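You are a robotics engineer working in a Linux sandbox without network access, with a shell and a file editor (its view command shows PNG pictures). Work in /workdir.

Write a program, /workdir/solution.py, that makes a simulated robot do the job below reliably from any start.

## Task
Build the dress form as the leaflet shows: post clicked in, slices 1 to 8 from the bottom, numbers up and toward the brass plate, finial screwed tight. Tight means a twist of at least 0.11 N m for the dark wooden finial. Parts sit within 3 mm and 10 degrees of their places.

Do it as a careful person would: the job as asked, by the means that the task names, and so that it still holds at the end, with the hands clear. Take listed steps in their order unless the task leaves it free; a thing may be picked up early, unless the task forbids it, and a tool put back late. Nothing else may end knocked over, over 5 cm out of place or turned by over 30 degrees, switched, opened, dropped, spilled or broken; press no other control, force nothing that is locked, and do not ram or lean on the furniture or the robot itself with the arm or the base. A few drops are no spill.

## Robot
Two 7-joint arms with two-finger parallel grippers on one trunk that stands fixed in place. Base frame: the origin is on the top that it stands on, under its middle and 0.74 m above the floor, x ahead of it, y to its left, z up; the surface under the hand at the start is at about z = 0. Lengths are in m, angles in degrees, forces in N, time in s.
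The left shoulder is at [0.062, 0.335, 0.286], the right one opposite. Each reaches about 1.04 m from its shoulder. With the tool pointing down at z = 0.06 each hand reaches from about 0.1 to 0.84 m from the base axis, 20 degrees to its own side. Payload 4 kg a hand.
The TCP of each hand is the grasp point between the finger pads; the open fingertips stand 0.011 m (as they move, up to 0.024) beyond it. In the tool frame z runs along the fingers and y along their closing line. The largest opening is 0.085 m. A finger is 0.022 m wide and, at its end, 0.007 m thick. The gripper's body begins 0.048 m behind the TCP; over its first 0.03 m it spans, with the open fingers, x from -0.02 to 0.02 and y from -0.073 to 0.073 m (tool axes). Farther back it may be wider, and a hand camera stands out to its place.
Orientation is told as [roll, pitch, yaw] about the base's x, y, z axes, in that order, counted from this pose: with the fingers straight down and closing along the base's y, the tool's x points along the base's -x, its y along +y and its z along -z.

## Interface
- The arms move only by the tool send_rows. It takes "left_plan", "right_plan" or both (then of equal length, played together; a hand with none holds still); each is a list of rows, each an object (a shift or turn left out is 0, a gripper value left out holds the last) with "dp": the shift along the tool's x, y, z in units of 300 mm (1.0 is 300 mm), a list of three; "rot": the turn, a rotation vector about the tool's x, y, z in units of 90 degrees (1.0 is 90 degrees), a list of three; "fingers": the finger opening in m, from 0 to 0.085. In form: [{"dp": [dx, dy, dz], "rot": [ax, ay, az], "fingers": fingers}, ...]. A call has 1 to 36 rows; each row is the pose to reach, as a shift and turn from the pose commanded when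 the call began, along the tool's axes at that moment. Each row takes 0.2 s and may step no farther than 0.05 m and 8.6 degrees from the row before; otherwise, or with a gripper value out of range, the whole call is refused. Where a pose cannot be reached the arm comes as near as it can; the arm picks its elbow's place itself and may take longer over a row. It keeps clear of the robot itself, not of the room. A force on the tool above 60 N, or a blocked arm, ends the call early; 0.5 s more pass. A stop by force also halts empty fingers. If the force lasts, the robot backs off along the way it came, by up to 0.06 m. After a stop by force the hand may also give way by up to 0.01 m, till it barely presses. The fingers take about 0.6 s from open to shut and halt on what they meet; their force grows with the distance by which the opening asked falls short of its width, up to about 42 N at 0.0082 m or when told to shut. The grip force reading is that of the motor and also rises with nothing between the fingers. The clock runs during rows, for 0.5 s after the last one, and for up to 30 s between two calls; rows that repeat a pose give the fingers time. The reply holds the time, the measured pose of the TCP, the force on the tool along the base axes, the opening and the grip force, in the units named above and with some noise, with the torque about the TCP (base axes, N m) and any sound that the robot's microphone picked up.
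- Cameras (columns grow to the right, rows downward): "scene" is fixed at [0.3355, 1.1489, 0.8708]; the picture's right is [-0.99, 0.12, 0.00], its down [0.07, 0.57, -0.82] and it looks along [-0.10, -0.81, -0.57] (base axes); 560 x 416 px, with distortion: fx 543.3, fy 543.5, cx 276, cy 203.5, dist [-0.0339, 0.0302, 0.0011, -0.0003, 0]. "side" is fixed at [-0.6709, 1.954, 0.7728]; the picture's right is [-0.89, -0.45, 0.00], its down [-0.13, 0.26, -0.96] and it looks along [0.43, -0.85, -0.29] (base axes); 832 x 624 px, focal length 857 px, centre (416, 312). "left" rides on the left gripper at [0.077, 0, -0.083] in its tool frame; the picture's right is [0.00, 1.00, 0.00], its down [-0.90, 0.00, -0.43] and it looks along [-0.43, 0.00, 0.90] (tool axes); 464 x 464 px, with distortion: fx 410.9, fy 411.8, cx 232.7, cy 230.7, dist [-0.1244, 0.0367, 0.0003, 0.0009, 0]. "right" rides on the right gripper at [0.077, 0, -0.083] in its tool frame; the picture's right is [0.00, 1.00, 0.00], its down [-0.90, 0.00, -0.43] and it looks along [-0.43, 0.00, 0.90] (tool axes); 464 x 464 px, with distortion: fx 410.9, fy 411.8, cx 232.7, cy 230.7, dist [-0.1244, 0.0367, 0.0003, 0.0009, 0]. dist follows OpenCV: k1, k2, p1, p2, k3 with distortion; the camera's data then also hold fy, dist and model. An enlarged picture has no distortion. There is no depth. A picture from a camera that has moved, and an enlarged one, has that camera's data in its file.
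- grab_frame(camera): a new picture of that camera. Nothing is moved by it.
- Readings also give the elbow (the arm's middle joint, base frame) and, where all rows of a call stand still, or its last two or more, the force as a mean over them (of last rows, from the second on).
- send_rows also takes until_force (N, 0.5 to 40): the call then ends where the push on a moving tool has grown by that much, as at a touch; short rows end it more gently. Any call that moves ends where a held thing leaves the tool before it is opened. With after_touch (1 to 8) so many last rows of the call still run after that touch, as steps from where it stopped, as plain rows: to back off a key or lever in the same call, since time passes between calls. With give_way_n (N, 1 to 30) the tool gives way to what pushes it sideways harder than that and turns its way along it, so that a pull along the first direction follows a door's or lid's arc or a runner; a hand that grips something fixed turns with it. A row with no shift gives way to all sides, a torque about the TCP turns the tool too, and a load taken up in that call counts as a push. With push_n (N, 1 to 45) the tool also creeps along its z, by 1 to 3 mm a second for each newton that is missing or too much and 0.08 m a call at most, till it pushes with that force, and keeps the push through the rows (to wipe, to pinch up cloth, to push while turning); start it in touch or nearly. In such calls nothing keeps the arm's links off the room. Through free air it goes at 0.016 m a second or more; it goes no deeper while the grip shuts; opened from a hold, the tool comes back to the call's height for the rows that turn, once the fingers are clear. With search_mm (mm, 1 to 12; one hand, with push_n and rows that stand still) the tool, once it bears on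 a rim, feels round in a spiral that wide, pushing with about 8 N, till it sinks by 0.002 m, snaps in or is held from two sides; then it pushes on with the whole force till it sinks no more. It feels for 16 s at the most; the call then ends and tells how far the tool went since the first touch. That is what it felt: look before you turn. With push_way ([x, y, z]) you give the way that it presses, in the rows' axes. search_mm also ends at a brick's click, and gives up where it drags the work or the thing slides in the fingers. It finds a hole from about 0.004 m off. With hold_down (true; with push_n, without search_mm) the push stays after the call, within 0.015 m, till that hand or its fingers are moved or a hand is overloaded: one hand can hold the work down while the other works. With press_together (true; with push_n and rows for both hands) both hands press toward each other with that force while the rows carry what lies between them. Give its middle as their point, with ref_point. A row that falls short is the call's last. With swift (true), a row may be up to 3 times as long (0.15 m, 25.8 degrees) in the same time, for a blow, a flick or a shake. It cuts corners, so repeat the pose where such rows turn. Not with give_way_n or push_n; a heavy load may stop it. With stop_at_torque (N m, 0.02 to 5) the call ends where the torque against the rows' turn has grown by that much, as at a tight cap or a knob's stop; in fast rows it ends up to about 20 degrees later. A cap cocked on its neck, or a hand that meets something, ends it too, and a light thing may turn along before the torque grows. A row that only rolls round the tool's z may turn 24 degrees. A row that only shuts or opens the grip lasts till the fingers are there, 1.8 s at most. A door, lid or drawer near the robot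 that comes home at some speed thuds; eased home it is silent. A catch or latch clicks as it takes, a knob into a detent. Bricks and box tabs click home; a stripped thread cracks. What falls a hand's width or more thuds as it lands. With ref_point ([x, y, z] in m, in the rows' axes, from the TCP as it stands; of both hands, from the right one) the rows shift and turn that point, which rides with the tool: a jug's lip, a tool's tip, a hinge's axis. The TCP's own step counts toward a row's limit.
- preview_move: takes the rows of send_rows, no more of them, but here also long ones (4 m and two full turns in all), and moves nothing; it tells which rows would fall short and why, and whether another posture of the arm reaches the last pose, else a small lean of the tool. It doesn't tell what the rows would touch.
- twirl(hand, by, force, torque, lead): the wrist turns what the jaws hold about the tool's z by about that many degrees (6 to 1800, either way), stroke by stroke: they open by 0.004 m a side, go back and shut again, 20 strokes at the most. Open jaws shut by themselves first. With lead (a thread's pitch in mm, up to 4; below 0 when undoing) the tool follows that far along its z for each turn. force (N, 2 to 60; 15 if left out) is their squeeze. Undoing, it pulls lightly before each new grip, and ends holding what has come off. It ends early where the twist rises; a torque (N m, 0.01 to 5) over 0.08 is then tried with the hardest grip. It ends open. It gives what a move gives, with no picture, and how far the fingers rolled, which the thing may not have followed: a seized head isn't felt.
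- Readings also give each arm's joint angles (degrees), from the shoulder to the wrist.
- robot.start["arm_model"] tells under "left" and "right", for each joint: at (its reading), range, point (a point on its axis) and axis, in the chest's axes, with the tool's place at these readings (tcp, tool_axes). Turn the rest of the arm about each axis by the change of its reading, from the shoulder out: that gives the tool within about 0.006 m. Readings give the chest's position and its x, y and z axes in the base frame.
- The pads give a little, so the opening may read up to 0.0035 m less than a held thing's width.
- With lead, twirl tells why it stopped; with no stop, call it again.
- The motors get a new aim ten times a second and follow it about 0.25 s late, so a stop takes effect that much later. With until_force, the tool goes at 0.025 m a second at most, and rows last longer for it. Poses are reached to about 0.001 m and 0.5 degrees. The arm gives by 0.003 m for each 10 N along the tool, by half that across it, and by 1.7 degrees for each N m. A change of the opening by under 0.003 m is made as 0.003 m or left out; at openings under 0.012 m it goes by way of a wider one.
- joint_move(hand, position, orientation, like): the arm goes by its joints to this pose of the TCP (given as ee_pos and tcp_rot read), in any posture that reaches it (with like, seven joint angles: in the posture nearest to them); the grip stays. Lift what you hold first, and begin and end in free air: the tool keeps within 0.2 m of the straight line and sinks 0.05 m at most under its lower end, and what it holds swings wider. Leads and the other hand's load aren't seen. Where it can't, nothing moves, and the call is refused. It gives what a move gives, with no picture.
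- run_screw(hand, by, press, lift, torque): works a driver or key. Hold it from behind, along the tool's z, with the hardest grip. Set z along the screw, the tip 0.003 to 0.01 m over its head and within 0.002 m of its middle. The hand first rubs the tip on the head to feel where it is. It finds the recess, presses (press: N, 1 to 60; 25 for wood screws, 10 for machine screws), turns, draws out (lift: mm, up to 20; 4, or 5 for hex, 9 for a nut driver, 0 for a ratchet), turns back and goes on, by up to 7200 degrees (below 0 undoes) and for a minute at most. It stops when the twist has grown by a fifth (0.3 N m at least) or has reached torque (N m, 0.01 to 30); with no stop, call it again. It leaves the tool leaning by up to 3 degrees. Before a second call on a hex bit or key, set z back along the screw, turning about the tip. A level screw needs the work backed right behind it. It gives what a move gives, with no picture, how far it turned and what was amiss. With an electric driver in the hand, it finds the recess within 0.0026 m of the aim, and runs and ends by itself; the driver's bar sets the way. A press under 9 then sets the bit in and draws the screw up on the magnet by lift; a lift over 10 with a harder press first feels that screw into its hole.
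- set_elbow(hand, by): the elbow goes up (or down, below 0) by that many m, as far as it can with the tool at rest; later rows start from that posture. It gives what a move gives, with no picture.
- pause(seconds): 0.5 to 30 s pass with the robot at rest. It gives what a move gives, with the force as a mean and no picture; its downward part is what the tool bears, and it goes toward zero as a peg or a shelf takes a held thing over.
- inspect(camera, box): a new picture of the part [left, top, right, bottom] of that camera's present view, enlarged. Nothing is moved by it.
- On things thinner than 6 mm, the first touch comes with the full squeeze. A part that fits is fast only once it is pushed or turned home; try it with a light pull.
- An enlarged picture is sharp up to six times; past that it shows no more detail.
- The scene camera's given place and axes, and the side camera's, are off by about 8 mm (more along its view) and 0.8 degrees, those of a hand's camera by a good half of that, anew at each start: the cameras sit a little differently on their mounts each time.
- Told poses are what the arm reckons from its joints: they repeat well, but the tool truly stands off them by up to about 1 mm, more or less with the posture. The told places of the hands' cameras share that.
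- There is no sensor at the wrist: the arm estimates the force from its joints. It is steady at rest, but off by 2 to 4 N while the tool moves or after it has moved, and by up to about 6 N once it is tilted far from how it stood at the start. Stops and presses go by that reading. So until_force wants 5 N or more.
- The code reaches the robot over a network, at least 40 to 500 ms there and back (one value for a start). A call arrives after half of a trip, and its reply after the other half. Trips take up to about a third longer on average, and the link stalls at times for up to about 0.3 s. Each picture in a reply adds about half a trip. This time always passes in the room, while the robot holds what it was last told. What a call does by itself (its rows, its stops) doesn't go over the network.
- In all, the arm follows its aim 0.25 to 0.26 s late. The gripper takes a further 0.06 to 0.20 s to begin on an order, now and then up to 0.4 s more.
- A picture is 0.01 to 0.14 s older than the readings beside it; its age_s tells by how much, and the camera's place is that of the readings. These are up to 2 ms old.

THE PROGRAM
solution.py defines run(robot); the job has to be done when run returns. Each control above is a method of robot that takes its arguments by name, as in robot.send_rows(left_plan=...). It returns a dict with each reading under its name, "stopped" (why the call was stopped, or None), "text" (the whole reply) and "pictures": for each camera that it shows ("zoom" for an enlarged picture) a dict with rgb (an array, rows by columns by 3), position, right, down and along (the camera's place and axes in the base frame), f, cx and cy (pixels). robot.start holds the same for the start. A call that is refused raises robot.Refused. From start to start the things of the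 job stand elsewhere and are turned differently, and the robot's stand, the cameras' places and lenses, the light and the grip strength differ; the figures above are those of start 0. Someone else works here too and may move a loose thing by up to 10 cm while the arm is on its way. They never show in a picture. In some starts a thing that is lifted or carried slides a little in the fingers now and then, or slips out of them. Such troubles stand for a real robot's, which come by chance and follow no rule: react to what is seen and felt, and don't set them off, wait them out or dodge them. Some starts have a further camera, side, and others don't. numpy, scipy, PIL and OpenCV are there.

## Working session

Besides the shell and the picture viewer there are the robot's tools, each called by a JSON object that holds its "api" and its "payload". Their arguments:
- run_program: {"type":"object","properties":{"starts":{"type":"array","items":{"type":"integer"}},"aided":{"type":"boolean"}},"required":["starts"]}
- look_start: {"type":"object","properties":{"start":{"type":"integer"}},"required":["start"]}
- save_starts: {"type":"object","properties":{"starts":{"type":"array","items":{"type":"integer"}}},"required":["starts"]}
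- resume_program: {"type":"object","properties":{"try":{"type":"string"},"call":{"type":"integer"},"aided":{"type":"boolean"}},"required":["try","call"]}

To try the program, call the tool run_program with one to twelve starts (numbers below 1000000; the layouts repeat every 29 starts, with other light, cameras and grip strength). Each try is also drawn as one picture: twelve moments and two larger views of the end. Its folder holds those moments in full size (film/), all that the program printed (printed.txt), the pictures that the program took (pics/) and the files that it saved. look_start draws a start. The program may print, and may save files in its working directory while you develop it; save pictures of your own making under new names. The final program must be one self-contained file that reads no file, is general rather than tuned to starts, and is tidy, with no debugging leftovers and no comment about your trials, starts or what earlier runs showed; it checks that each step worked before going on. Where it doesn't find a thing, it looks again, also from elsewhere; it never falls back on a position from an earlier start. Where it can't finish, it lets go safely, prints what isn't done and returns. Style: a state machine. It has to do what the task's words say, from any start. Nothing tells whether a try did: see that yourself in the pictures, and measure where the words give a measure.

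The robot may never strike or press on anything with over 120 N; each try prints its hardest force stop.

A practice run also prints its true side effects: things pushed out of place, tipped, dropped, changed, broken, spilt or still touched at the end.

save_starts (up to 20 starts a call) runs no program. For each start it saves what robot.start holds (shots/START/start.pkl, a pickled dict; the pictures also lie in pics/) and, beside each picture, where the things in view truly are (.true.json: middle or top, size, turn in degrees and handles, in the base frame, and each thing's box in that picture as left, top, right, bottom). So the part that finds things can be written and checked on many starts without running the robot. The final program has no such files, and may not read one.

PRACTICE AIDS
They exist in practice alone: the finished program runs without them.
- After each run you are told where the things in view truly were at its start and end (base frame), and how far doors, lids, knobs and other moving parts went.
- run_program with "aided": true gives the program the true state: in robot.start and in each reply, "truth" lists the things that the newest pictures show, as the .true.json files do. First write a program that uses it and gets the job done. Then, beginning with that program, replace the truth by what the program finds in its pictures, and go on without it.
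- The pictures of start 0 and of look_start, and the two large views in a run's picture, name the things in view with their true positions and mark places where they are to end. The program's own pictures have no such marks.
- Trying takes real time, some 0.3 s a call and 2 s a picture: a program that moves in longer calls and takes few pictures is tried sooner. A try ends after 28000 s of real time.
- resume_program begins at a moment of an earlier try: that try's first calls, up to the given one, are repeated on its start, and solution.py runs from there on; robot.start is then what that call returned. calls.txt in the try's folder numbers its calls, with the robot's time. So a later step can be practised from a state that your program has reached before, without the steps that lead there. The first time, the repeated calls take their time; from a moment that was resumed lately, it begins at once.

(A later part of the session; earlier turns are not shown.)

{"api": "run_program", "payload": {"starts": [252,253,254,255,256,257,258,259,260,261]}}

```text
start 252: the program ran to its end; ended at 1091 s after 472 calls; force stops 0; side effects: none; picture: runs/056_start252/film.png
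truly, at the start (base frame, m): dress form foot middle [0.273, -0.025, 0.014], turned -15.0 degrees; long dark sleeve middle [0.504, 0.224, 0.022], turned 33.0 degrees; dress form slice middle [0.224, -0.373, 0.016], turned -161.0 degrees; dress form slice middle [0.345, 0.274, 0.017], turned -127.0 degrees; dress form slice middle [0.238, 0.14, 0.017], turned 179.0 degrees; dress form slice middle [0.334, -0.22, 0.017], turned -24.0 degrees; dress form slice middle [0.215, 0.254, 0.015], turned 119.0 degrees; dress form slice middle [0.39, -0.315, 0.017], turned -10.0 degrees; dress form slice middle [0.359, 0.132, 0.017], turned -86.0 degrees; dress form slice middle [0.214, -0.226, 0.015], turned -38.0 degrees; short pale neck middle [0.444, -0.114, 0.013], turned -37.0 degrees; brass neck disc middle [0.497, -0.285, 0.009], turned 12.0 degrees; flat metal post middle [0.459, 0.309, 0.015], turned 118.0 degrees; dark wooden finial middle [0.459, -0.199, 0.022], turned -6.0 degrees; dress form leaflet middle [0.624, -0.031, 0.133], turned -91.0 degrees; post board middle [0.358, 0.195, 0.016], turned -90.0 degrees
truly, at the end (base frame, m): dress form foot middle [0.273, -0.025, 0.014], turned -15.0 degrees; long dark sleeve middle [0.273, -0.024, 0.05], turned 176.0 degrees; dress form slice middle [0.273, -0.024, 0.077], turned -15.0 degrees; dress form slice middle [0.273, -0.024, 0.095], turned -15.0 degrees; dress form slice middle [0.273, -0.024, 0.113], turned -15.0 degrees; dress form slice middle [0.273, -0.026, 0.131], turned -15.0 degrees; dress form slice middle [0.272, -0.028, 0.149], turned -16.0 degrees; dress form slice middle [0.271, -0.028, 0.166], turned -15.0 degrees; dress form slice middle [0.272, -0.027, 0.184], turned -15.0 degrees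; dress form slice middle [0.273, -0.024, 0.202], turned -16.0 degrees; short pale neck middle [0.273, -0.024, 0.22], turned -51.0 degrees; brass neck disc middle [0.273, -0.024, 0.233], turned 31.0 degrees; flat metal post middle [0.273, -0.025, 0.128], turned -15.0 degrees; dark wooden finial middle [0.273, -0.025, 0.254], turned -173.0 degrees
finial: the fingers did not get hold of it
The dress form is built.

start 253: the program ran to its end; ended at 1070 s after 455 calls; force stops 0; side effects: none; picture: runs/056_start253/film.png
truly, at the start (base frame, m): dress form foot middle [0.256, -0.129, 0.014], turned 4.0 degrees; long dark sleeve middle [0.519, 0.174, 0.015], turned -95.0 degrees; dress form slice middle [0.215, -0.39, 0.015], turned -172.0 degrees; dress form slice middle [0.362, 0.194, 0.017], turned 59.0 degrees; dress form slice middle [0.271, 0.033, 0.017], turned -82.0 degrees; dress form slice middle [0.361, -0.292, 0.017], turned -100.0 degrees; dress form slice middle [0.246, 0.144, 0.017], turned -40.0 degrees; dress form slice middle [0.324, -0.417, 0.017], turned 95.0 degrees; dress form slice middle [0.359, 0.032, 0.017], turned -86.0 degrees; dress form slice middle [0.274, -0.262, 0.017], turned -121.0 degrees; short pale neck middle [0.466, -0.458, 0.017], turned 149.0 degrees; brass neck disc middle [0.483, -0.338, 0.012], turned 30.0 degrees; flat metal post middle [0.49, 0.091, 0.015], turned 0.0 degrees; dark wooden finial middle [0.403, -0.226, 0.022], turned -98.0 degrees; post board middle [0.358, 0.095, 0.016], turned -90.0 degrees; dress form leaflet middle [0.631, -0.141, 0.133], turned -88.0 degrees
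truly, at the end (base frame, m): dress form foot middle [0.257, -0.129, 0.014], turned 2.0 degrees; long dark sleeve middle [0.256, -0.128, 0.05], turned -144.0 degrees; dress form slice middle [0.256, -0.127, 0.077], turned 2.0 degrees; dress form slice middle [0.256, -0.127, 0.095], turned 3.0 degrees; dress form slice middle [0.256, -0.128, 0.113], turned 3.0 degrees; dress form slice middle [0.257, -0.13, 0.131], turned 3.0 degrees; dress form slice middle [0.256, -0.133, 0.149], turned 2.0 degrees; dress form slice middle [0.256, -0.133, 0.167], turned 2.0 degrees; dress form slice middle [0.256, -0.132, 0.185], turned 2.0 degrees; dress form slice middle [0.257, -0.129, 0.203], turned 3.0 degrees; short pale neck middle [0.256, -0.128, 0.221], turned 172.0 degrees; brass neck disc middle [0.256, -0.129, 0.234], turned 54.0 degrees; flat metal post middle [0.257, -0.129, 0.128], turned 2.0 degrees; dark wooden finial middle [0.257, -0.129, 0.255], turned 25.0 degrees
The dress form is built.

start 254: the program ran to its end; ended at 1025 s after 457 calls; force stops 0; side effects: none; picture: runs/056_start254/film.png
truly, at the start (base frame, m): dress form foot middle [0.235, -0.132, 0.014], turned 154.0 degrees; long dark sleeve middle [0.423, -0.006, 0.026], turned 12.0 degrees; dress form slice middle [0.245, -0.464, 0.017], turned 158.0 degrees; dress form slice middle [0.362, 0.194, 0.017], turned -148.0 degrees; dress form slice middle [0.225, 0.045, 0.017], turned -91.0 degrees; dress form slice middle [0.353, -0.269, 0.017], turned 33.0 degrees; dress form slice middle [0.236, 0.184, 0.017], turned -14.0 degrees; dress form slice middle [0.366, -0.381, 0.017], turned -166.0 degrees; dress form slice middle [0.359, 0.032, 0.017], turned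 -86.0 degrees; dress form slice middle [0.27, -0.292, 0.017], turned -84.0 degrees; short pale neck middle [0.469, -0.215, 0.014], turned -137.0 degrees; brass neck disc middle [0.46, -0.32, 0.012], turned 68.0 degrees; flat metal post middle [0.491, 0.017, 0.015], turned -161.0 degrees; dark wooden finial middle [0.447, -0.437, 0.022], turned -14.0 degrees; dress form leaflet middle [0.623, -0.13, 0.133], turned -90.0 degrees; finial board middle [0.358, -0.355, 0.009], turned -90.0 degrees
truly, at the end (base frame, m): dress form foot middle [0.235, -0.132, 0.014], turned 154.0 degrees; long dark sleeve middle [0.234, -0.132, 0.05], turned 46.0 degrees; dress form slice middle [0.234, -0.133, 0.077], turned 155.0 degrees; dress form slice middle [0.234, -0.133, 0.095], turned 155.0 degrees; dress form slice middle [0.234, -0.132, 0.113], turned 154.0 degrees; dress form slice middle [0.236, -0.13, 0.131], turned 154.0 degrees; dress form slice middle [0.237, -0.129, 0.149], turned 154.0 degrees; dress form slice middle [0.236, -0.129, 0.167], turned 155.0 degrees; dress form slice middle [0.237, -0.129, 0.185], turned 155.0 degrees; dress form slice middle [0.235, -0.132, 0.203], turned 154.0 degrees; short pale neck middle [0.234, -0.133, 0.221], turned 169.0 degrees; brass neck disc middle [0.235, -0.132, 0.234], turned 62.0 degrees; flat metal post middle [0.235, -0.132, 0.128], turned -26.0 degrees; dark wooden finial middle [0.235, -0.132, 0.255], turned -140.0 degrees
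slice 2: it slipped out of the fingers
The dress form is built.

start 255: the program ran to its end; ended at 928 s after 430 calls; force stops 0; side effects: none; picture: runs/056_start255/film.png
truly, at the start (base frame, m): dress form foot middle [0.256, -0.077, 0.014], turned -74.0 degrees; long dark sleeve middle [0.511, 0.15, 0.015], turned 95.0 degrees; dress form slice middle [0.241, -0.375, 0.017], turned 142.0 degrees; dress form slice middle [0.362, 0.205, 0.017], turned 90.0 degrees; dress form slice middle [0.272, 0.08, 0.017], turned -82.0 degrees; dress form slice middle [0.35, -0.213, 0.017], turned 137.0 degrees; dress form slice middle [0.267, 0.205, 0.017], turned -96.0 degrees; dress form slice middle [0.374, -0.386, 0.017], turned 3.0 degrees; dress form slice middle [0.36, 0.08, 0.017], turned -86.0 degrees; dress form slice middle [0.27, -0.242, 0.017], turned -84.0 degrees; short pale neck middle [0.478, -0.392, 0.017], turned 21.0 degrees; brass neck disc middle [0.438, -0.282, 0.012], turned -33.0 degrees; flat metal post middle [0.446, 0.015, 0.015], turned -90.0 degrees; dark wooden finial middle [0.42, -0.097, 0.013], turned -14.0 degrees; dress form leaflet middle [0.632, -0.083, 0.133], turned -90.0 degrees; post board middle [0.359, 0.142, 0.016], turned -90.0 degrees
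truly, at the end (base frame, m): dress form foot middle [0.256, -0.077, 0.014], turned -73.0 degrees; long dark sleeve middle [0.256, -0.078, 0.05], turned -38.0 degrees; dress form slice middle [0.258, -0.077, 0.077], turned -73.0 degrees; dress form slice middle [0.257, -0.076, 0.095], turned -73.0 degrees; dress form slice middle [0.258, -0.077, 0.113], turned -73.0 degrees; dress form slice middle [0.255, -0.077, 0.131], turned -73.0 degrees; dress form slice middle [0.252, -0.078, 0.149], turned -73.0 degrees; dress form slice middle [0.252, -0.077, 0.166], turned -73.0 degrees; dress form slice middle [0.253, -0.078, 0.184], turned -74.0 degrees; dress form slice middle [0.256, -0.077, 0.202], turned -73.0 degrees; short pale neck middle [0.256, -0.077, 0.22], turned 83.0 degrees; brass neck disc middle [0.256, -0.078, 0.233], turned -58.0 degrees; flat metal post middle [0.256, -0.077, 0.128], turned 107.0 degrees; dark wooden finial middle [0.256, -0.077, 0.254], turned -16.0 degrees
slice 4: it slipped out of the fingers
The dress form is built.

start 256: the program ran to its end; ended at 1121 s after 501 calls; force stops 0; side effects: none; picture: runs/056_start256/film.png
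truly, at the start (base frame, m): dress form foot middle [0.226, -0.234, 0.014], turned 5.0 degrees; long dark sleeve middle [0.472, -0.099, 0.026], turned 137.0 degrees; dress form slice middle [0.239, -0.521, 0.017], turned 163.0 degrees; dress form slice middle [0.361, 0.102, 0.017], turned 105.0 degrees; dress form slice middle [0.271, -0.067, 0.017], turned -82.0 degrees; dress form slice middle [0.37, -0.439, 0.017], turned 77.0 degrees; dress form slice middle [0.259, 0.111, 0.017], turned 84.0 degrees; dress form slice middle [0.358, -0.545, 0.017], turned 0.0 degrees; dress form slice middle [0.359, -0.068, 0.017], turned -86.0 degrees; dress form slice middle [0.224, -0.384, 0.016], turned -75.0 degrees; short pale neck middle [0.481, -0.596, 0.013], turned -53.0 degrees; brass neck disc middle [0.451, -0.488, 0.012], turned 118.0 degrees; flat metal post middle [0.476, -0.035, 0.015], turned -149.0 degrees; dark wooden finial middle [0.447, -0.333, 0.022], turned 55.0 degrees; dress form leaflet middle [0.623, -0.23, 0.133], turned -90.0 degrees; finial board middle [0.358, -0.455, 0.009], turned -90.0 degrees
truly, at the end (base frame, m): dress form foot middle [0.227, -0.234, 0.014], turned 5.0 degrees; long dark sleeve middle [0.226, -0.234, 0.05], turned 103.0 degrees; dress form slice middle [0.226, -0.233, 0.077], turned 5.0 degrees; dress form slice middle [0.226, -0.233, 0.095], turned 5.0 degrees; dress form slice middle [0.227, -0.233, 0.113], turned 5.0 degrees; dress form slice middle [0.227, -0.235, 0.131], turned 5.0 degrees; dress form slice middle [0.227, -0.238, 0.149], turned 5.0 degrees; dress form slice middle [0.227, -0.237, 0.167], turned 5.0 degrees; dress form slice middle [0.227, -0.237, 0.185], turned 4.0 degrees; dress form slice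 middle [0.227, -0.234, 0.203], turned 5.0 degrees; short pale neck middle [0.227, -0.234, 0.221], turned -78.0 degrees; brass neck disc middle [0.227, -0.234, 0.234], turned 131.0 degrees; flat metal post middle [0.227, -0.234, 0.128], turned 5.0 degrees; dark wooden finial middle [0.227, -0.234, 0.255], turned -30.0 degrees
slice 7: it does not lie where it did
slice 8: it slipped out of the fingers
slice 8: it slipped out of the fingers
slice 8: no clear way for the left arm
slice 8: it slipped out of the fingers
The dress form is built.

start 257: the program ran to its end; ended at 1132 s after 495 calls; force stops 0; side effects: none; picture: runs/056_start257/film.png
truly, at the start (base frame, m): dress form foot middle [0.326, -0.061, 0.014], turned -90.0 degrees; long dark sleeve middle [0.468, 0.051, 0.026], turned -74.0 degrees; dress form slice middle [0.237, -0.399, 0.017], turned 155.0 degrees; dress form slice middle [0.34, 0.241, 0.017], turned -157.0 degrees; dress form slice middle [0.268, 0.103, 0.017], turned -110.0 degrees; dress form slice middle [0.372, -0.284, 0.017], turned 99.0 degrees; dress form slice middle [0.214, 0.238, 0.015], turned -150.0 degrees; dress form slice middle [0.351, -0.405, 0.017], turned 82.0 degrees; dress form slice middle [0.359, 0.082, 0.017], turned -86.0 degrees; dress form slice middle [0.271, -0.239, 0.017], turned 129.0 degrees; short pale neck middle [0.496, -0.444, 0.015], turned -8.0 degrees; brass neck disc middle [0.48, -0.35, 0.012], turned -171.0 degrees; flat metal post middle [0.489, 0.198, 0.015], turned -161.0 degrees; dark wooden finial middle [0.509, -0.138, 0.013], turned -95.0 degrees; dress form leaflet middle [0.623, -0.08, 0.133], turned -90.0 degrees; finial board middle [0.362, -0.321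, 0.009], turned -92.0 degrees
truly, at the end (base frame, m): dress form foot middle [0.326, -0.061, 0.014], turned -90.0 degrees; long dark sleeve middle [0.326, -0.06, 0.05], turned -83.0 degrees; dress form slice middle [0.326, -0.06, 0.077], turned -90.0 degrees; dress form slice middle [0.327, -0.061, 0.095], turned -90.0 degrees; dress form slice middle [0.327, -0.061, 0.113], turned -90.0 degrees; dress form slice middle [0.324, -0.061, 0.131], turned -91.0 degrees; dress form slice middle [0.322, -0.061, 0.149], turned -90.0 degrees; dress form slice middle [0.322, -0.061, 0.166], turned -90.0 degrees; dress form slice middle [0.322, -0.06, 0.184], turned -90.0 degrees; dress form slice middle [0.325, -0.061, 0.202], turned -91.0 degrees; short pale neck middle [0.326, -0.061, 0.22], turned 71.0 degrees; brass neck disc middle [0.325, -0.061, 0.233], turned -105.0 degrees; flat metal post middle [0.326, -0.061, 0.128], turned 90.0 degrees; dark wooden finial middle [0.326, -0.061, 0.254], turned 143.0 degrees
sleeve: it does not lie where it did
slice 7: the right arm was stopped on its way: stopped (right hand): the held thing left the tool; the commanded pose is now the measured one
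slice 7: it slipped out of the fingers
slice 7: the right arm was stopped on its way: stopped (right hand): the held thing left the tool; the commanded pose is now the measured one
The dress form is built.

start 258: the program ran to its end; ended at 1065 s after 421 calls; force stops 0; side effects: none; picture: runs/056_start258/film.png
truly, at the start (base frame, m): dress form foot middle [0.316, -0.081, 0.014], turned -179.0 degrees; long dark sleeve middle [0.473, 0.262, 0.026], turned -19.0 degrees; dress form slice middle [0.254, -0.413, 0.017], turned 144.0 degrees; dress form slice middle [0.361, 0.208, 0.017], turned 90.0 degrees; dress form slice middle [0.241, 0.057, 0.017], turned 32.0 degrees; dress form slice middle [0.361, -0.242, 0.017], turned -100.0 degrees; dress form slice middle [0.265, 0.167, 0.017], turned 15.0 degrees; dress form slice middle [0.39, -0.357, 0.017], turned -67.0 degrees; dress form slice middle [0.411, 0.06, 0.017], turned 115.0 degrees; dress form slice middle [0.27, -0.242, 0.017], turned -84.0 degrees; short pale neck middle [0.487, -0.406, 0.017], turned -41.0 degrees; brass neck disc middle [0.462, -0.162, 0.008], turned 70.0 degrees; flat metal post middle [0.45, 0.205, 0.132], turned -90.0 degrees; dark wooden finial middle [0.477, -0.292, 0.022], turned -55.0 degrees; dress form leaflet middle [0.615, -0.106, 0.133], turned -91.0 degrees; post board middle [0.358, 0.145, 0.016], turned -90.0 degrees
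truly, at the end (base frame, m): dress form foot middle [0.316, -0.081, 0.014], turned -179.0 degrees; long dark sleeve middle [0.316, -0.082, 0.05], turned -37.0 degrees; dress form slice middle [0.316, -0.082, 0.077], turned -178.0 degrees; dress form slice middle [0.316, -0.082, 0.095], turned -179.0 degrees; dress form slice middle [0.316, -0.083, 0.113], turned -179.0 degrees; dress form slice middle [0.316, -0.08, 0.131], turned 180.0 degrees; dress form slice middle [0.316, -0.078, 0.149], turned -179.0 degrees; dress form slice middle [0.315, -0.077, 0.166], turned -179.0 degrees; dress form slice middle [0.316, -0.078, 0.184], turned -179.0 degrees; dress form slice middle [0.317, -0.082, 0.202], turned -180.0 degrees; short pale neck middle [0.316, -0.081, 0.22], turned 18.0 degrees; brass neck disc middle [0.316, -0.082, 0.233], turned 38.0 degrees; flat metal post middle [0.316, -0.081, 0.128], turned 1.0 degrees; dark wooden finial middle [0.316, -0.081, 0.254], turned -170.0 degrees
The dress form is built.

start 259: the program ran to its end; ended at 1597 s after 662 calls; force stops 0; side effects: none; picture: runs/056_start259/film.png
truly, at the start (base frame, m): dress form foot middle [0.308, 0.03, 0.014], turned 94.0 degrees; long dark sleeve middle [0.474, 0.182, 0.026], turned -141.0 degrees; dress form slice middle [0.263, -0.299, 0.017], turned 113.0 degrees; dress form slice middle [0.359, 0.329, 0.017], turned 92.0 degrees; dress form slice middle [0.249, 0.226, 0.017], turned -97.0 degrees; dress form slice middle [0.389, -0.11, 0.017], turned 77.0 degrees; dress form slice middle [0.264, 0.327, 0.017], turned -94.0 degrees; dress form slice middle [0.366, -0.268, 0.017], turned 82.0 degrees; dress form slice middle [0.361,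 0.204, 0.017], turned -84.0 degrees; dress form slice middle [0.243, -0.116, 0.017], turned -154.0 degrees; short pale neck middle [0.449, -0.344, 0.014], turned -1.0 degrees; brass neck disc middle [0.498, -0.257, 0.009], turned -8.0 degrees; flat metal post middle [0.491, 0.351, 0.015], turned 89.0 degrees; dark wooden finial middle [0.469, -0.126, 0.022], turned 165.0 degrees; dress form leaflet middle [0.623, 0.029, 0.133], turned -91.0 degrees; finial board middle [0.358, -0.205, 0.009], turned -90.0 degrees
truly, at the end (base frame, m): dress form foot middle [0.307, 0.03, 0.014], turned 93.0 degrees; long dark sleeve middle [0.307, 0.031, 0.05], turned -148.0 degrees; dress form slice middle [0.307, 0.03, 0.077], turned 94.0 degrees; dress form slice middle [0.306, 0.03, 0.095], turned 93.0 degrees; dress form slice middle [0.307, 0.029, 0.113], turned 92.0 degrees; dress form slice middle [0.309, 0.03, 0.131], turned 93.0 degrees; dress form slice middle [0.312, 0.03, 0.149], turned 92.0 degrees; dress form slice middle [0.312, 0.03, 0.167], turned 93.0 degrees; dress form slice middle [0.311, 0.03, 0.185], turned 93.0 degrees; dress form slice middle [0.308, 0.03, 0.203], turned 93.0 degrees; short pale neck middle [0.308, 0.029, 0.221], turned 121.0 degrees; brass neck disc middle [0.307, 0.03, 0.234], turned -34.0 degrees; flat metal post middle [0.307, 0.03, 0.128], turned -87.0 degrees; dark wooden finial middle [0.307, 0.03, 0.255], turned -17.0 degrees
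post: there is no way to take it
slice 1: the right arm was stopped on its way: stopped (right hand): the held thing left the tool; the commanded pose is now the measured one
slice 2: the left arm was stopped on its way: stopped (left hand): the held thing left the tool; the commanded pose is now the measured one
slice 2: there is no way to take it
slice 8: the left arm was stopped on its way: stopped (left hand): the held thing left the tool; the commanded pose is now the measured one
disc: the left arm was stopped on its way: stopped (left hand): the held thing left the tool; the commanded pose is now the measured one
disc: there is no way to take it
The dress form is built.

start 260: the program ran to its end; ended at 3995 s after 1470 calls; force stops 0; side effects: none; picture: runs/056_start260/film.png
truly, at the start (base frame, m): dress form foot middle [0.254, -0.079, 0.014], turned 172.0 degrees; long dark sleeve middle [0.373, 0.042, 0.026], turned 83.0 degrees; dress form slice middle [0.18, -0.393, 0.017], turned -140.0 degrees; dress form slice middle [0.293, 0.256, 0.017], turned -103.0 degrees; dress form slice middle [0.263, 0.073, 0.017], turned -86.0 degrees; dress form slice middle [0.31, -0.231, 0.017], turned -101.0 degrees; dress form slice middle [0.166, 0.169, 0.014], turned -94.0 degrees; dress form slice middle [0.32, -0.346, 0.017], turned -154.0 degrees; dress form slice middle [0.359, 0.115, 0.017], turned -172.0 degrees; dress form slice middle [0.23, -0.235, 0.017], turned -82.0 degrees; short pale neck middle [0.415, -0.418, 0.017], turned 151.0 degrees; brass neck disc middle [0.426, -0.367, 0.012], turned 166.0 degrees; flat metal post middle [0.454, 0.211, 0.01], turned 1.0 degrees; dark wooden finial middle [0.422, -0.264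, 0.022], turned -134.0 degrees; dress form leaflet middle [0.577, -0.044, 0.133], turned -91.0 degrees; post board middle [0.308, 0.145, 0.016], turned -90.0 degrees
truly, at the end (base frame, m): dress form foot middle [0.254, -0.079, 0.014], turned 172.0 degrees; long dark sleeve middle [0.373, 0.042, 0.026], turned 83.0 degrees; dress form slice middle [0.18, -0.393, 0.017], turned -140.0 degrees; dress form slice middle [0.293, 0.256, 0.017], turned -103.0 degrees; dress form slice middle [0.263, 0.073, 0.017], turned -86.0 degrees; dress form slice middle [0.31, -0.231, 0.017], turned -101.0 degrees; dress form slice middle [0.166, 0.169, 0.014], turned -94.0 degrees; dress form slice middle [0.32, -0.346, 0.017], turned -154.0 degrees; dress form slice middle [0.359, 0.115, 0.017], turned -172.0 degrees; dress form slice middle [0.23, -0.235, 0.017], turned -82.0 degrees; short pale neck middle [0.415, -0.418, 0.017], turned 151.0 degrees; brass neck disc middle [0.426, -0.367, 0.012], turned 166.0 degrees; flat metal post middle [0.131, 0.49, 0.01], turned -165.0 degrees; dark wooden finial middle [0.422, -0.264, 0.022], turned -134.0 degrees
post: the right arm was stopped on its way: stopped (right hand): the held thing left the tool; the commanded pose is now the measured one
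post: it was not found
post: it was not found
post: it was not found
post: it was not found
post: it was not found
post: it was not found
post: it was not found
post: it was not found
post: it was not found
post: it was not found
post: it was not found
post: it was not found
post: it was not found
post: it was not found
Not done: post, sleeve, slice 1, slice 2, slice 3, slice 4, slice 5, slice 6, slice 7, slice 8, neck, disc, finial, tightening the finial

start 261: the program ran to its end; ended at 937 s after 430 calls; force stops 0; side effects: none; picture: runs/056_start261/film.png
truly, at the start (base frame, m): dress form foot middle [0.239, -0.011, 0.014], turned -92.0 degrees; long dark sleeve middle [0.415, 0.346, 0.015], turned -174.0 degrees; dress form slice middle [0.271, -0.317, 0.017], turned -90.0 degrees; dress form slice middle [0.361, 0.257, 0.017], turned 90.0 degrees; dress form slice middle [0.263, 0.17, 0.017], turned 79.0 degrees; dress form slice middle [0.35, -0.167, 0.017], turned 15.0 degrees; dress form slice middle [0.24, 0.309, 0.017], turned -10.0 degrees; dress form slice middle [0.366, -0.318, 0.017], turned 82.0 degrees; dress form slice middle [0.359, 0.132, 0.017], turned -86.0 degrees; dress form slice middle [0.222, -0.207, 0.016], turned 168.0 degrees; short pale neck middle [0.337, -0.442, 0.009], turned -109.0 degrees; brass neck disc middle [0.449, -0.225, 0.012], turned -140.0 degrees; flat metal post middle [0.438, 0.09, 0.017], turned -90.0 degrees; dark wooden finial middle [0.441, -0.156, 0.022], turned 83.0 degrees; post board middle [0.358, 0.195, 0.016], turned -90.0 degrees; dress form leaflet middle [0.619, -0.076, 0.133], turned -87.0 degrees
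truly, at the end (base frame, m): dress form foot middle [0.238, -0.01, 0.014], turned -96.0 degrees; long dark sleeve middle [0.238, -0.01, 0.05], turned 37.0 degrees; dress form slice middle [0.239, -0.01, 0.077], turned -97.0 degrees; dress form slice middle [0.239, -0.01, 0.095], turned -97.0 degrees; dress form slice middle [0.239, -0.01, 0.113], turned -98.0 degrees; dress form slice middle [0.237, -0.009, 0.131], turned -96.0 degrees; dress form slice middle [0.234, -0.009, 0.149], turned -97.0 degrees; dress form slice middle [0.234, -0.009, 0.167], turned -97.0 degrees; dress form slice middle [0.235, -0.009, 0.185], turned -97.0 degrees; dress form slice middle [0.238, -0.01, 0.203], turned -97.0 degrees; short pale neck middle [0.238, -0.01, 0.221], turned 173.0 degrees; brass neck disc middle [0.238, -0.01, 0.234], turned -179.0 degrees; flat metal post middle [0.238, -0.01, 0.128], turned 83.0 degrees; dark wooden finial middle [0.238, -0.01, 0.255], turned -52.0 degrees
slice 4: the fingers did not get hold of it
The dress form is built.
```

View /workdir/runs/056_start260/film.png

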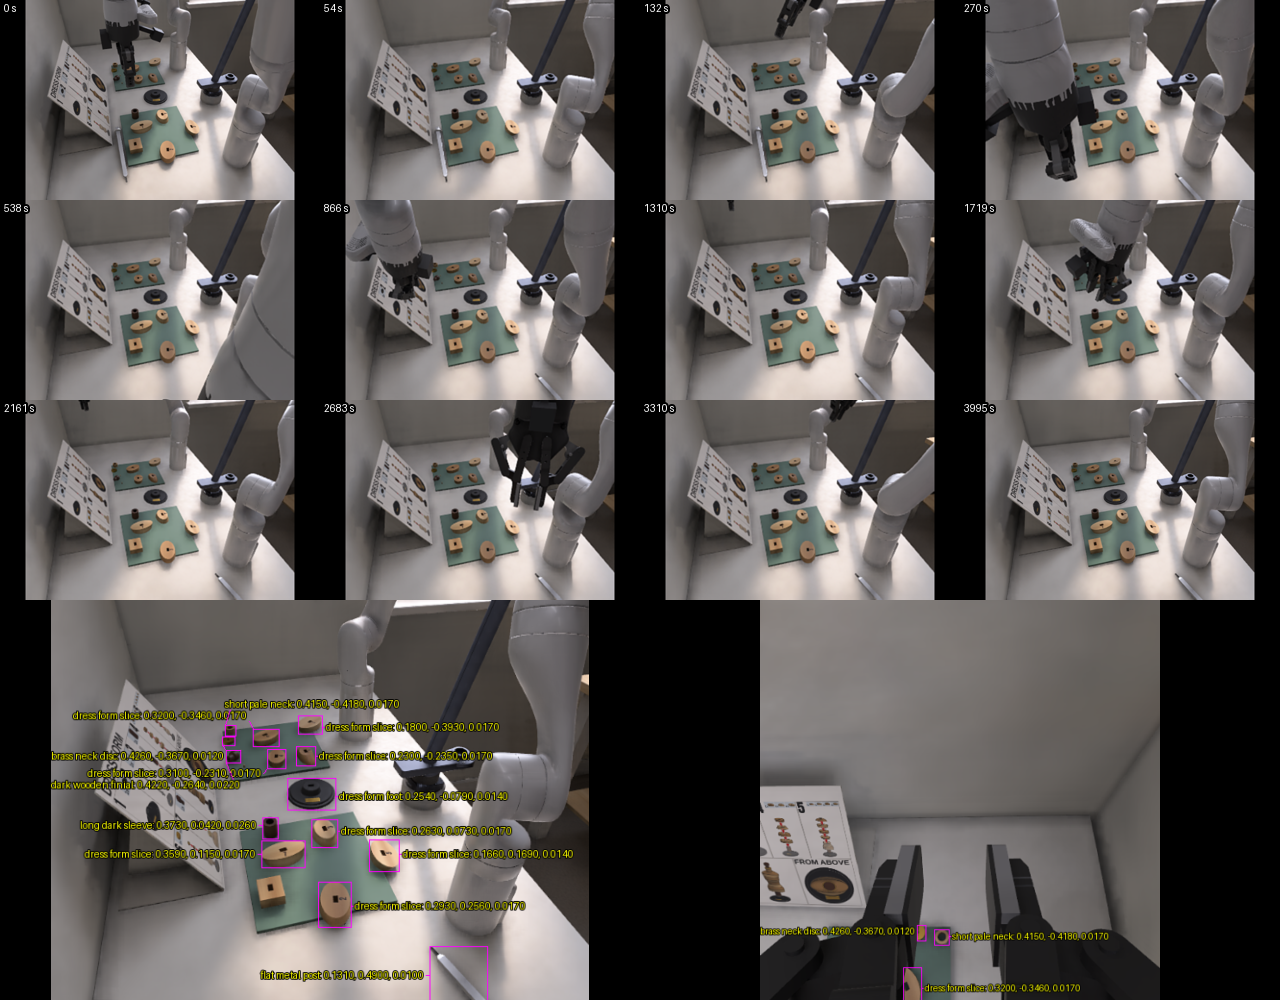

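```bash
cd /workdir && wc -l src/*.py && sed -n 1,140p runs/056_start260/calls.txt | awk '{printf "%s:%s:%s ", $1,$2,$4}' && grep -n "def \|^class \|^[A-Z_, ]* = " src/[f-j]_*.py | cut -c1-150
```

```text
   154 src/a_geometry.py
   133 src/b_kinematics.py
   226 src/c_arm.py
   106 src/d_camera.py
    66 src/dev.py
   132 src/e_shapes.py
   130 src/f_fitting.py
   310 src/g_finding.py
   149 src/h_table.py
   157 src/i_looking.py
   307 src/j_planning.py
   447 src/k_job.py
  2317 total
1:3.1:joint_move 2:5.9:joint_move 3:12.0:joint_move 4:12.1:inspect 5:12.3:inspect 6:16.4:joint_move 7:16.5:inspect 8:20.5:joint_move 9:20.5:inspect 10:26.6:joint_move 11:26.6:inspect 12:29.3:joint_move 13:32.6:joint_move 14:33.9:joint_move 15:36.2:joint_move 16:36.3:inspect 17:39.1:joint_move 18:43.6:joint_move 19:46.6:joint_move 20:49.0:joint_move 21:49.0:inspect 22:51.3:joint_move 23:51.4:inspect 24:53.9:joint_move 25:54.0:inspect 26:56.1:inspect 27:56.2:inspect 28:56.4:inspect 29:56.5:inspect 30:56.6:inspect 31:56.7:inspect 32:56.8:inspect 33:59.7:joint_move 34:59.8:inspect 35:59.9:inspect 36:60.0:inspect 37:60.1:inspect 38:60.2:inspect 39:60.4:inspect 40:60.5:inspect 41:60.6:inspect 42:90.7:inspect 43:90.8:inspect 44:91.2:inspect 45:91.3:inspect 46:96.2:joint_move 47:98.7:joint_move 48:101.2:joint_move 49:101.2:inspect 50:101.4:inspect 51:105.6:joint_move 52:105.7:inspect 53:109.4:joint_move 54:109.5:inspect 55:115.5:joint_move 56:115.6:inspect 57:119.2:joint_move 58:122.7:joint_move 59:122.8:inspect 60:127.9:joint_move 61:131.8:joint_move 62:131.8:inspect 63:134.0:inspect 64:134.1:inspect 65:134.2:inspect 66:134.4:inspect 67:134.5:inspect 68:134.6:inspect 69:136.8:joint_move 70:136.9:inspect 71:137.0:inspect 72:137.1:inspect 73:137.2:inspect 74:137.3:inspect 75:137.4:inspect 76:137.5:inspect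 77:167.6:inspect 78:167.7:inspect 79:176.8:send_rows 80:180.6:joint_move 81:180.7:inspect 82:182.1:send_rows 83:184.2:send_rows 84:185.2:send_rows 85:187.0:send_rows 86:189.6:joint_move 87:192.9:joint_move 88:193.0:inspect 89:194.2:send_rows 90:196.2:send_rows 91:197.3:send_rows 92:198.5:send_rows 93:198.6:inspect 94:201.0:send_rows 95:203.6:joint_move 96:206.2:joint_move 97:209.6:joint_move 98:213.0:joint_move 99:216.1:joint_move 100:216.1:inspect 101:217.2:send_rows 102:219.4:send_rows 103:220.4:send_rows 104:222.2:send_rows 105:222.2:inspect 106:225.3:joint_move 107:226.5:send_rows 108:229.2:joint_move 109:231.7:joint_move 110:234.9:joint_move 111:237.1:joint_move 112:237.1:inspect 113:241.6:joint_move 114:241.7:inspect 115:270.2:inspect 116:270.4:inspect 117:271.0:inspect 118:271.1:inspect 119:274.4:joint_move 120:274.5:inspect 121:278.8:joint_move 122:278.9:inspect 123:303.4:inspect 124:303.5:inspect 125:304.0:inspect 126:304.1:inspect 127:306.7:joint_move 128:306.7:inspect 129:311.2:joint_move 130:311.3:inspect 131:339.6:inspect 132:339.7:inspect 133:340.3:inspect 134:340.4:inspect 135:343.8:joint_move 136:343.9:inspect 137:347.9:joint_move 138:348.0:inspect 139:371.4:inspect 140:371.5:inspect src/f_fitting.py:7:EDGE_NOISE = 0.35 * MM
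src/f_fitting.py:8:NARROWING = (4, 3, 2, 1.4, 1, 0.7, 0.5, 0.4)
src/f_fitting.py:11:FREE = (0.03, 0.03, 0.03, 30, 30, 30)
src/f_fitting.py:12:LEVEL = (0.03, 0.03, 1e-5, 0.01, 0.01, 30)
src/f_fitting.py:13:FIXED = (1e-6,) * 6
src/f_fitting.py:14:JITTER = (0.0005, 0.0005, 0.001, 0.04, 0.04, 0.04)
src/f_fitting.py:15:MOUNT = (0.006, 0.006, 0.008, 0.6, 0.6, 0.6)
src/f_fitting.py:19:class Body:
src/f_fitting.py:26:    def middle(self):
src/f_fitting.py:30:    def tilt(self):
src/f_fitting.py:34:    def solids(self):
src/f_fitting.py:38:def visible_edges(picture, body, covers=()):
src/f_fitting.py:52:def find_edges(picture, body, index, reach):
src/f_fitting.py:75:def nudged(frame, change):
src/f_fitting.py:79:def levers(points, pulls):
src/f_fitting.py:84:def fit(body, pictures, play=FREE, reaches=NARROWING, covers=(), calibrate=None, about=None):
src/g_finding.py:7:LEAFLET_WIDTH = 0.42
src/g_finding.py:8:BOARD_SIDE, BOARD_HEIGHT, PEG_HEIGHT = 0.26, 0.008, 0.017
src/g_finding.py:11:def silhouette(picture, body, scale=1.0, size=None, offset=(0, 0)):
src/g_finding.py:20:def covered(picture, bodies, margin):
src/g_finding.py:27:def sphere_axes(count):
src/g_finding.py:33:def filled(mask):
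src/g_finding.py:37:class Sighting:
src/g_finding.py:40:    def __init__(self, picture, spot, colour):
src/g_finding.py:49:    def best_place(self, body):
src/g_finding.py:61:def resting(shape, axes, spot, floor):
src/g_finding.py:67:def guesses(shape, attitudes, spot, sightings):
src/g_finding.py:79:def number_shown(name, body, pictures):
src/g_finding.py:93:def likeness(name, body, pictures):
src/g_finding.py:104:def attitudes_of(name):
src/g_finding.py:111:def recognise(spot, pictures, names):
src/g_finding.py:122:def patch_middles(picture, mask, least_radius):
src/g_finding.py:140:def stacked(foot, names):
src/g_finding.py:145:def find_foot(picture, built):
src/g_finding.py:165:def plate_share(picture, foot, built):
src/g_finding.py:171:def find_post_top(picture, foot, built, held):
src/g_finding.py:182:def find_seated(name, frame, picture, covers):
src/g_finding.py:195:def calibrate(foot, pictures):
src/g_finding.py:206:def post_likeness(light, tint, plain):
src/g_finding.py:219:def post_lines(picture, searched):
src/g_finding.py:245:def ends_match(frame, pictures, covers, reach):
src/g_finding.py:252:def fit_lying_post(spot, way, pictures, covers):
src/g_finding.py:256:    def laid(middle, axis, roll=0):
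src/g_finding.py:270:def find_leaflet(pictures):
src/g_finding.py:301:def find_boards(picture):
src/h_table.py:7:TABLE_TOP = barrier((0, 0, 0), Z)
src/h_table.py:8:BEHIND = barrier((-0.45, 0, 0), X)
src/h_table.py:9:ELBOW_ROOM, NEXT_BENCH = 0.68, 0.73
src/h_table.py:10:WORK_AREA, WHOLE_TABLE = (0.11, 0.71, 0.6), (0.0, 0.71, 0.72)  # From and to how far ahead, and how far to either side.
src/h_table.py:11:TALLEST = 0.27
src/h_table.py:12:SURE = 0.42
src/h_table.py:15:class Table:
src/h_table.py:18:    def __init__(self):
src/h_table.py:24:    def seat(self, name):
src/h_table.py:28:    def form(self):
src/h_table.py:31:    def bodies(self, without=None):
src/h_table.py:34:    def supports(self):
src/h_table.py:39:    def hindrances(self, without=None):
src/h_table.py:47:    def solids(self, without=None):
src/h_table.py:50:    def floor(self, points, margin=2 * MM):
src/h_table.py:54:    def settle(self, body):
src/h_table.py:66:    def settled(self, name, body):
src/h_table.py:73:    def free_spots(self, name, count):
src/h_table.py:88:    def missing(self):
src/h_table.py:91:    def searched(self, picture):
src/h_table.py:100:    def unexplained(self, picture, margin):
src/h_table.py:105:    def forget_moved(self, picture):
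src/h_table.py:114:    def forget_parts(self):
src/h_table.py:119:    def note_boards(self, picture):
src/h_table.py:124:    def note_parts(self, spots, pictures):
src/h_table.py:134:    def note_pegs(self, picture):
src/h_table.py:144:    def note_clutter(self, picture):
src/i_looking.py:7:LOOK_DOWN = hand_axes(180, CAMERA_LEAN)
src/i_looking.py:8:SURVEY_HEIGHT = 0.55
src/i_looking.py:9:BEFORE_MAST = 0.04
src/i_looking.py:12:class Crew:
src/i_looking.py:15:    def __init__(self, robot):
src/i_looking.py:20:    def other(self, arm):
src/i_looking.py:23:    def nearest(self, place):
src/i_looking.py:26:    def obstacles(self, arm):
src/i_looking.py:30:    def park(self, arm):
src/i_looking.py:36:    def clear_away(self):
src/i_looking.py:41:    def travel(self, arm, paths, like=None):
src/i_looking.py:45:    def look_at(self, arm, point, distance, attitudes):
src/i_looking.py:52:    def look_from(self, arm, point, distance, azimuth=0, slant=0):
src/i_looking.py:57:    def find_foot(self, arm):
src/i_looking.py:69:    def find_form(self):
src/i_looking.py:87:    def calibrate(self, arm):
src/i_looking.py:107:    def find_leaflet(self, arm):
src/i_looking.py:121:    def survey(self, arm, point, azimuth):
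src/i_looking.py:144:    def note_post(self, camera, lines, pictures):
src/j_planning.py:7:PAD_WIDTH, PAD_LENGTH, PAD_THICKNESS = 0.022, 0.0375, 0.0075
src/j_planning.py:8:TIP_ROOM = 1.5 * MM
src/j_planning.py:9:HOVER, RELEASE, SLIDE = 0.07, 0.009, 0.05
src/j_planning.py:10:OVER_TIP = 0.02
src/j_planning.py:11:GOOD_ENOUGH, BEARABLE, DETOUR = 200, 500, 120
src/j_planning.py:14:HOLDS = {name: [(0, SHAPES[name].height / MM, 0)] for name in SEATS}
src/j_planning.py:19:SLIPPERY = {'slice 7': 3, 'slice 8': 6}
src/j_planning.py:23:class Grasp:
src/j_planning.py:33:class Plan:
src/j_planning.py:41:def about_middle(shape, axes):
src/j_planning.py:45:def slanting_axis(shape):
src/j_planning.py:51:def handy_pose(name, body):
src/j_planning.py:61:def upward(tools):
src/j_planning.py:67:def backed(tools, distance):
src/j_planning.py:74:def withdrawn(tools):
src/j_planning.py:78:def pad_cover(tools, line, tip):
src/j_planning.py:86:def sameness(tool, other):
src/j_planning.py:94:def seat_poses(name, seat):
src/j_planning.py:101:def suits_seat(name, on_part):
src/j_planning.py:108:def rest_tilts(name):
src/j_planning.py:115:def lookout(name, seated, on_part, top):
src/j_planning.py:127:class Planner:
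src/j_planning.py:128:    def __init__(self, crew):
src/j_planning.py:132:    def crowding(self, name, tools, opening, slack=0.0):
src/j_planning.py:142:    def bare_grasps(self, name, frame, stretch, azimuths):
src/j_planning.py:169:    def grasps(self, name, body):
src/j_planning.py:194:    def seat_path(self, name, seated, on_part):
src/j_planning.py:201:    def rest_path(tool):
src/j_planning.py:204:    def goal_costs(self, name, grasps, goals, slack=0.0):
src/j_planning.py:216:    def posture_costs(self, arm, name, paths):
src/j_planning.py:226:    def carries(self, name, grasps, goals, goal_path, most):
src/j_planning.py:252:    def plan(self, name, body, rests=2):
src/j_planning.py:265:    def to_free_spot(self, name, grasps, attitudes):
src/j_planning.py:275:    def out_of_corner(self, name, body):
src/j_planning.py:279:    def slides(self, name, body):
src/j_planning.py:296:    def by_way_of_rest(self, name, grasps, tilts, rests):
```

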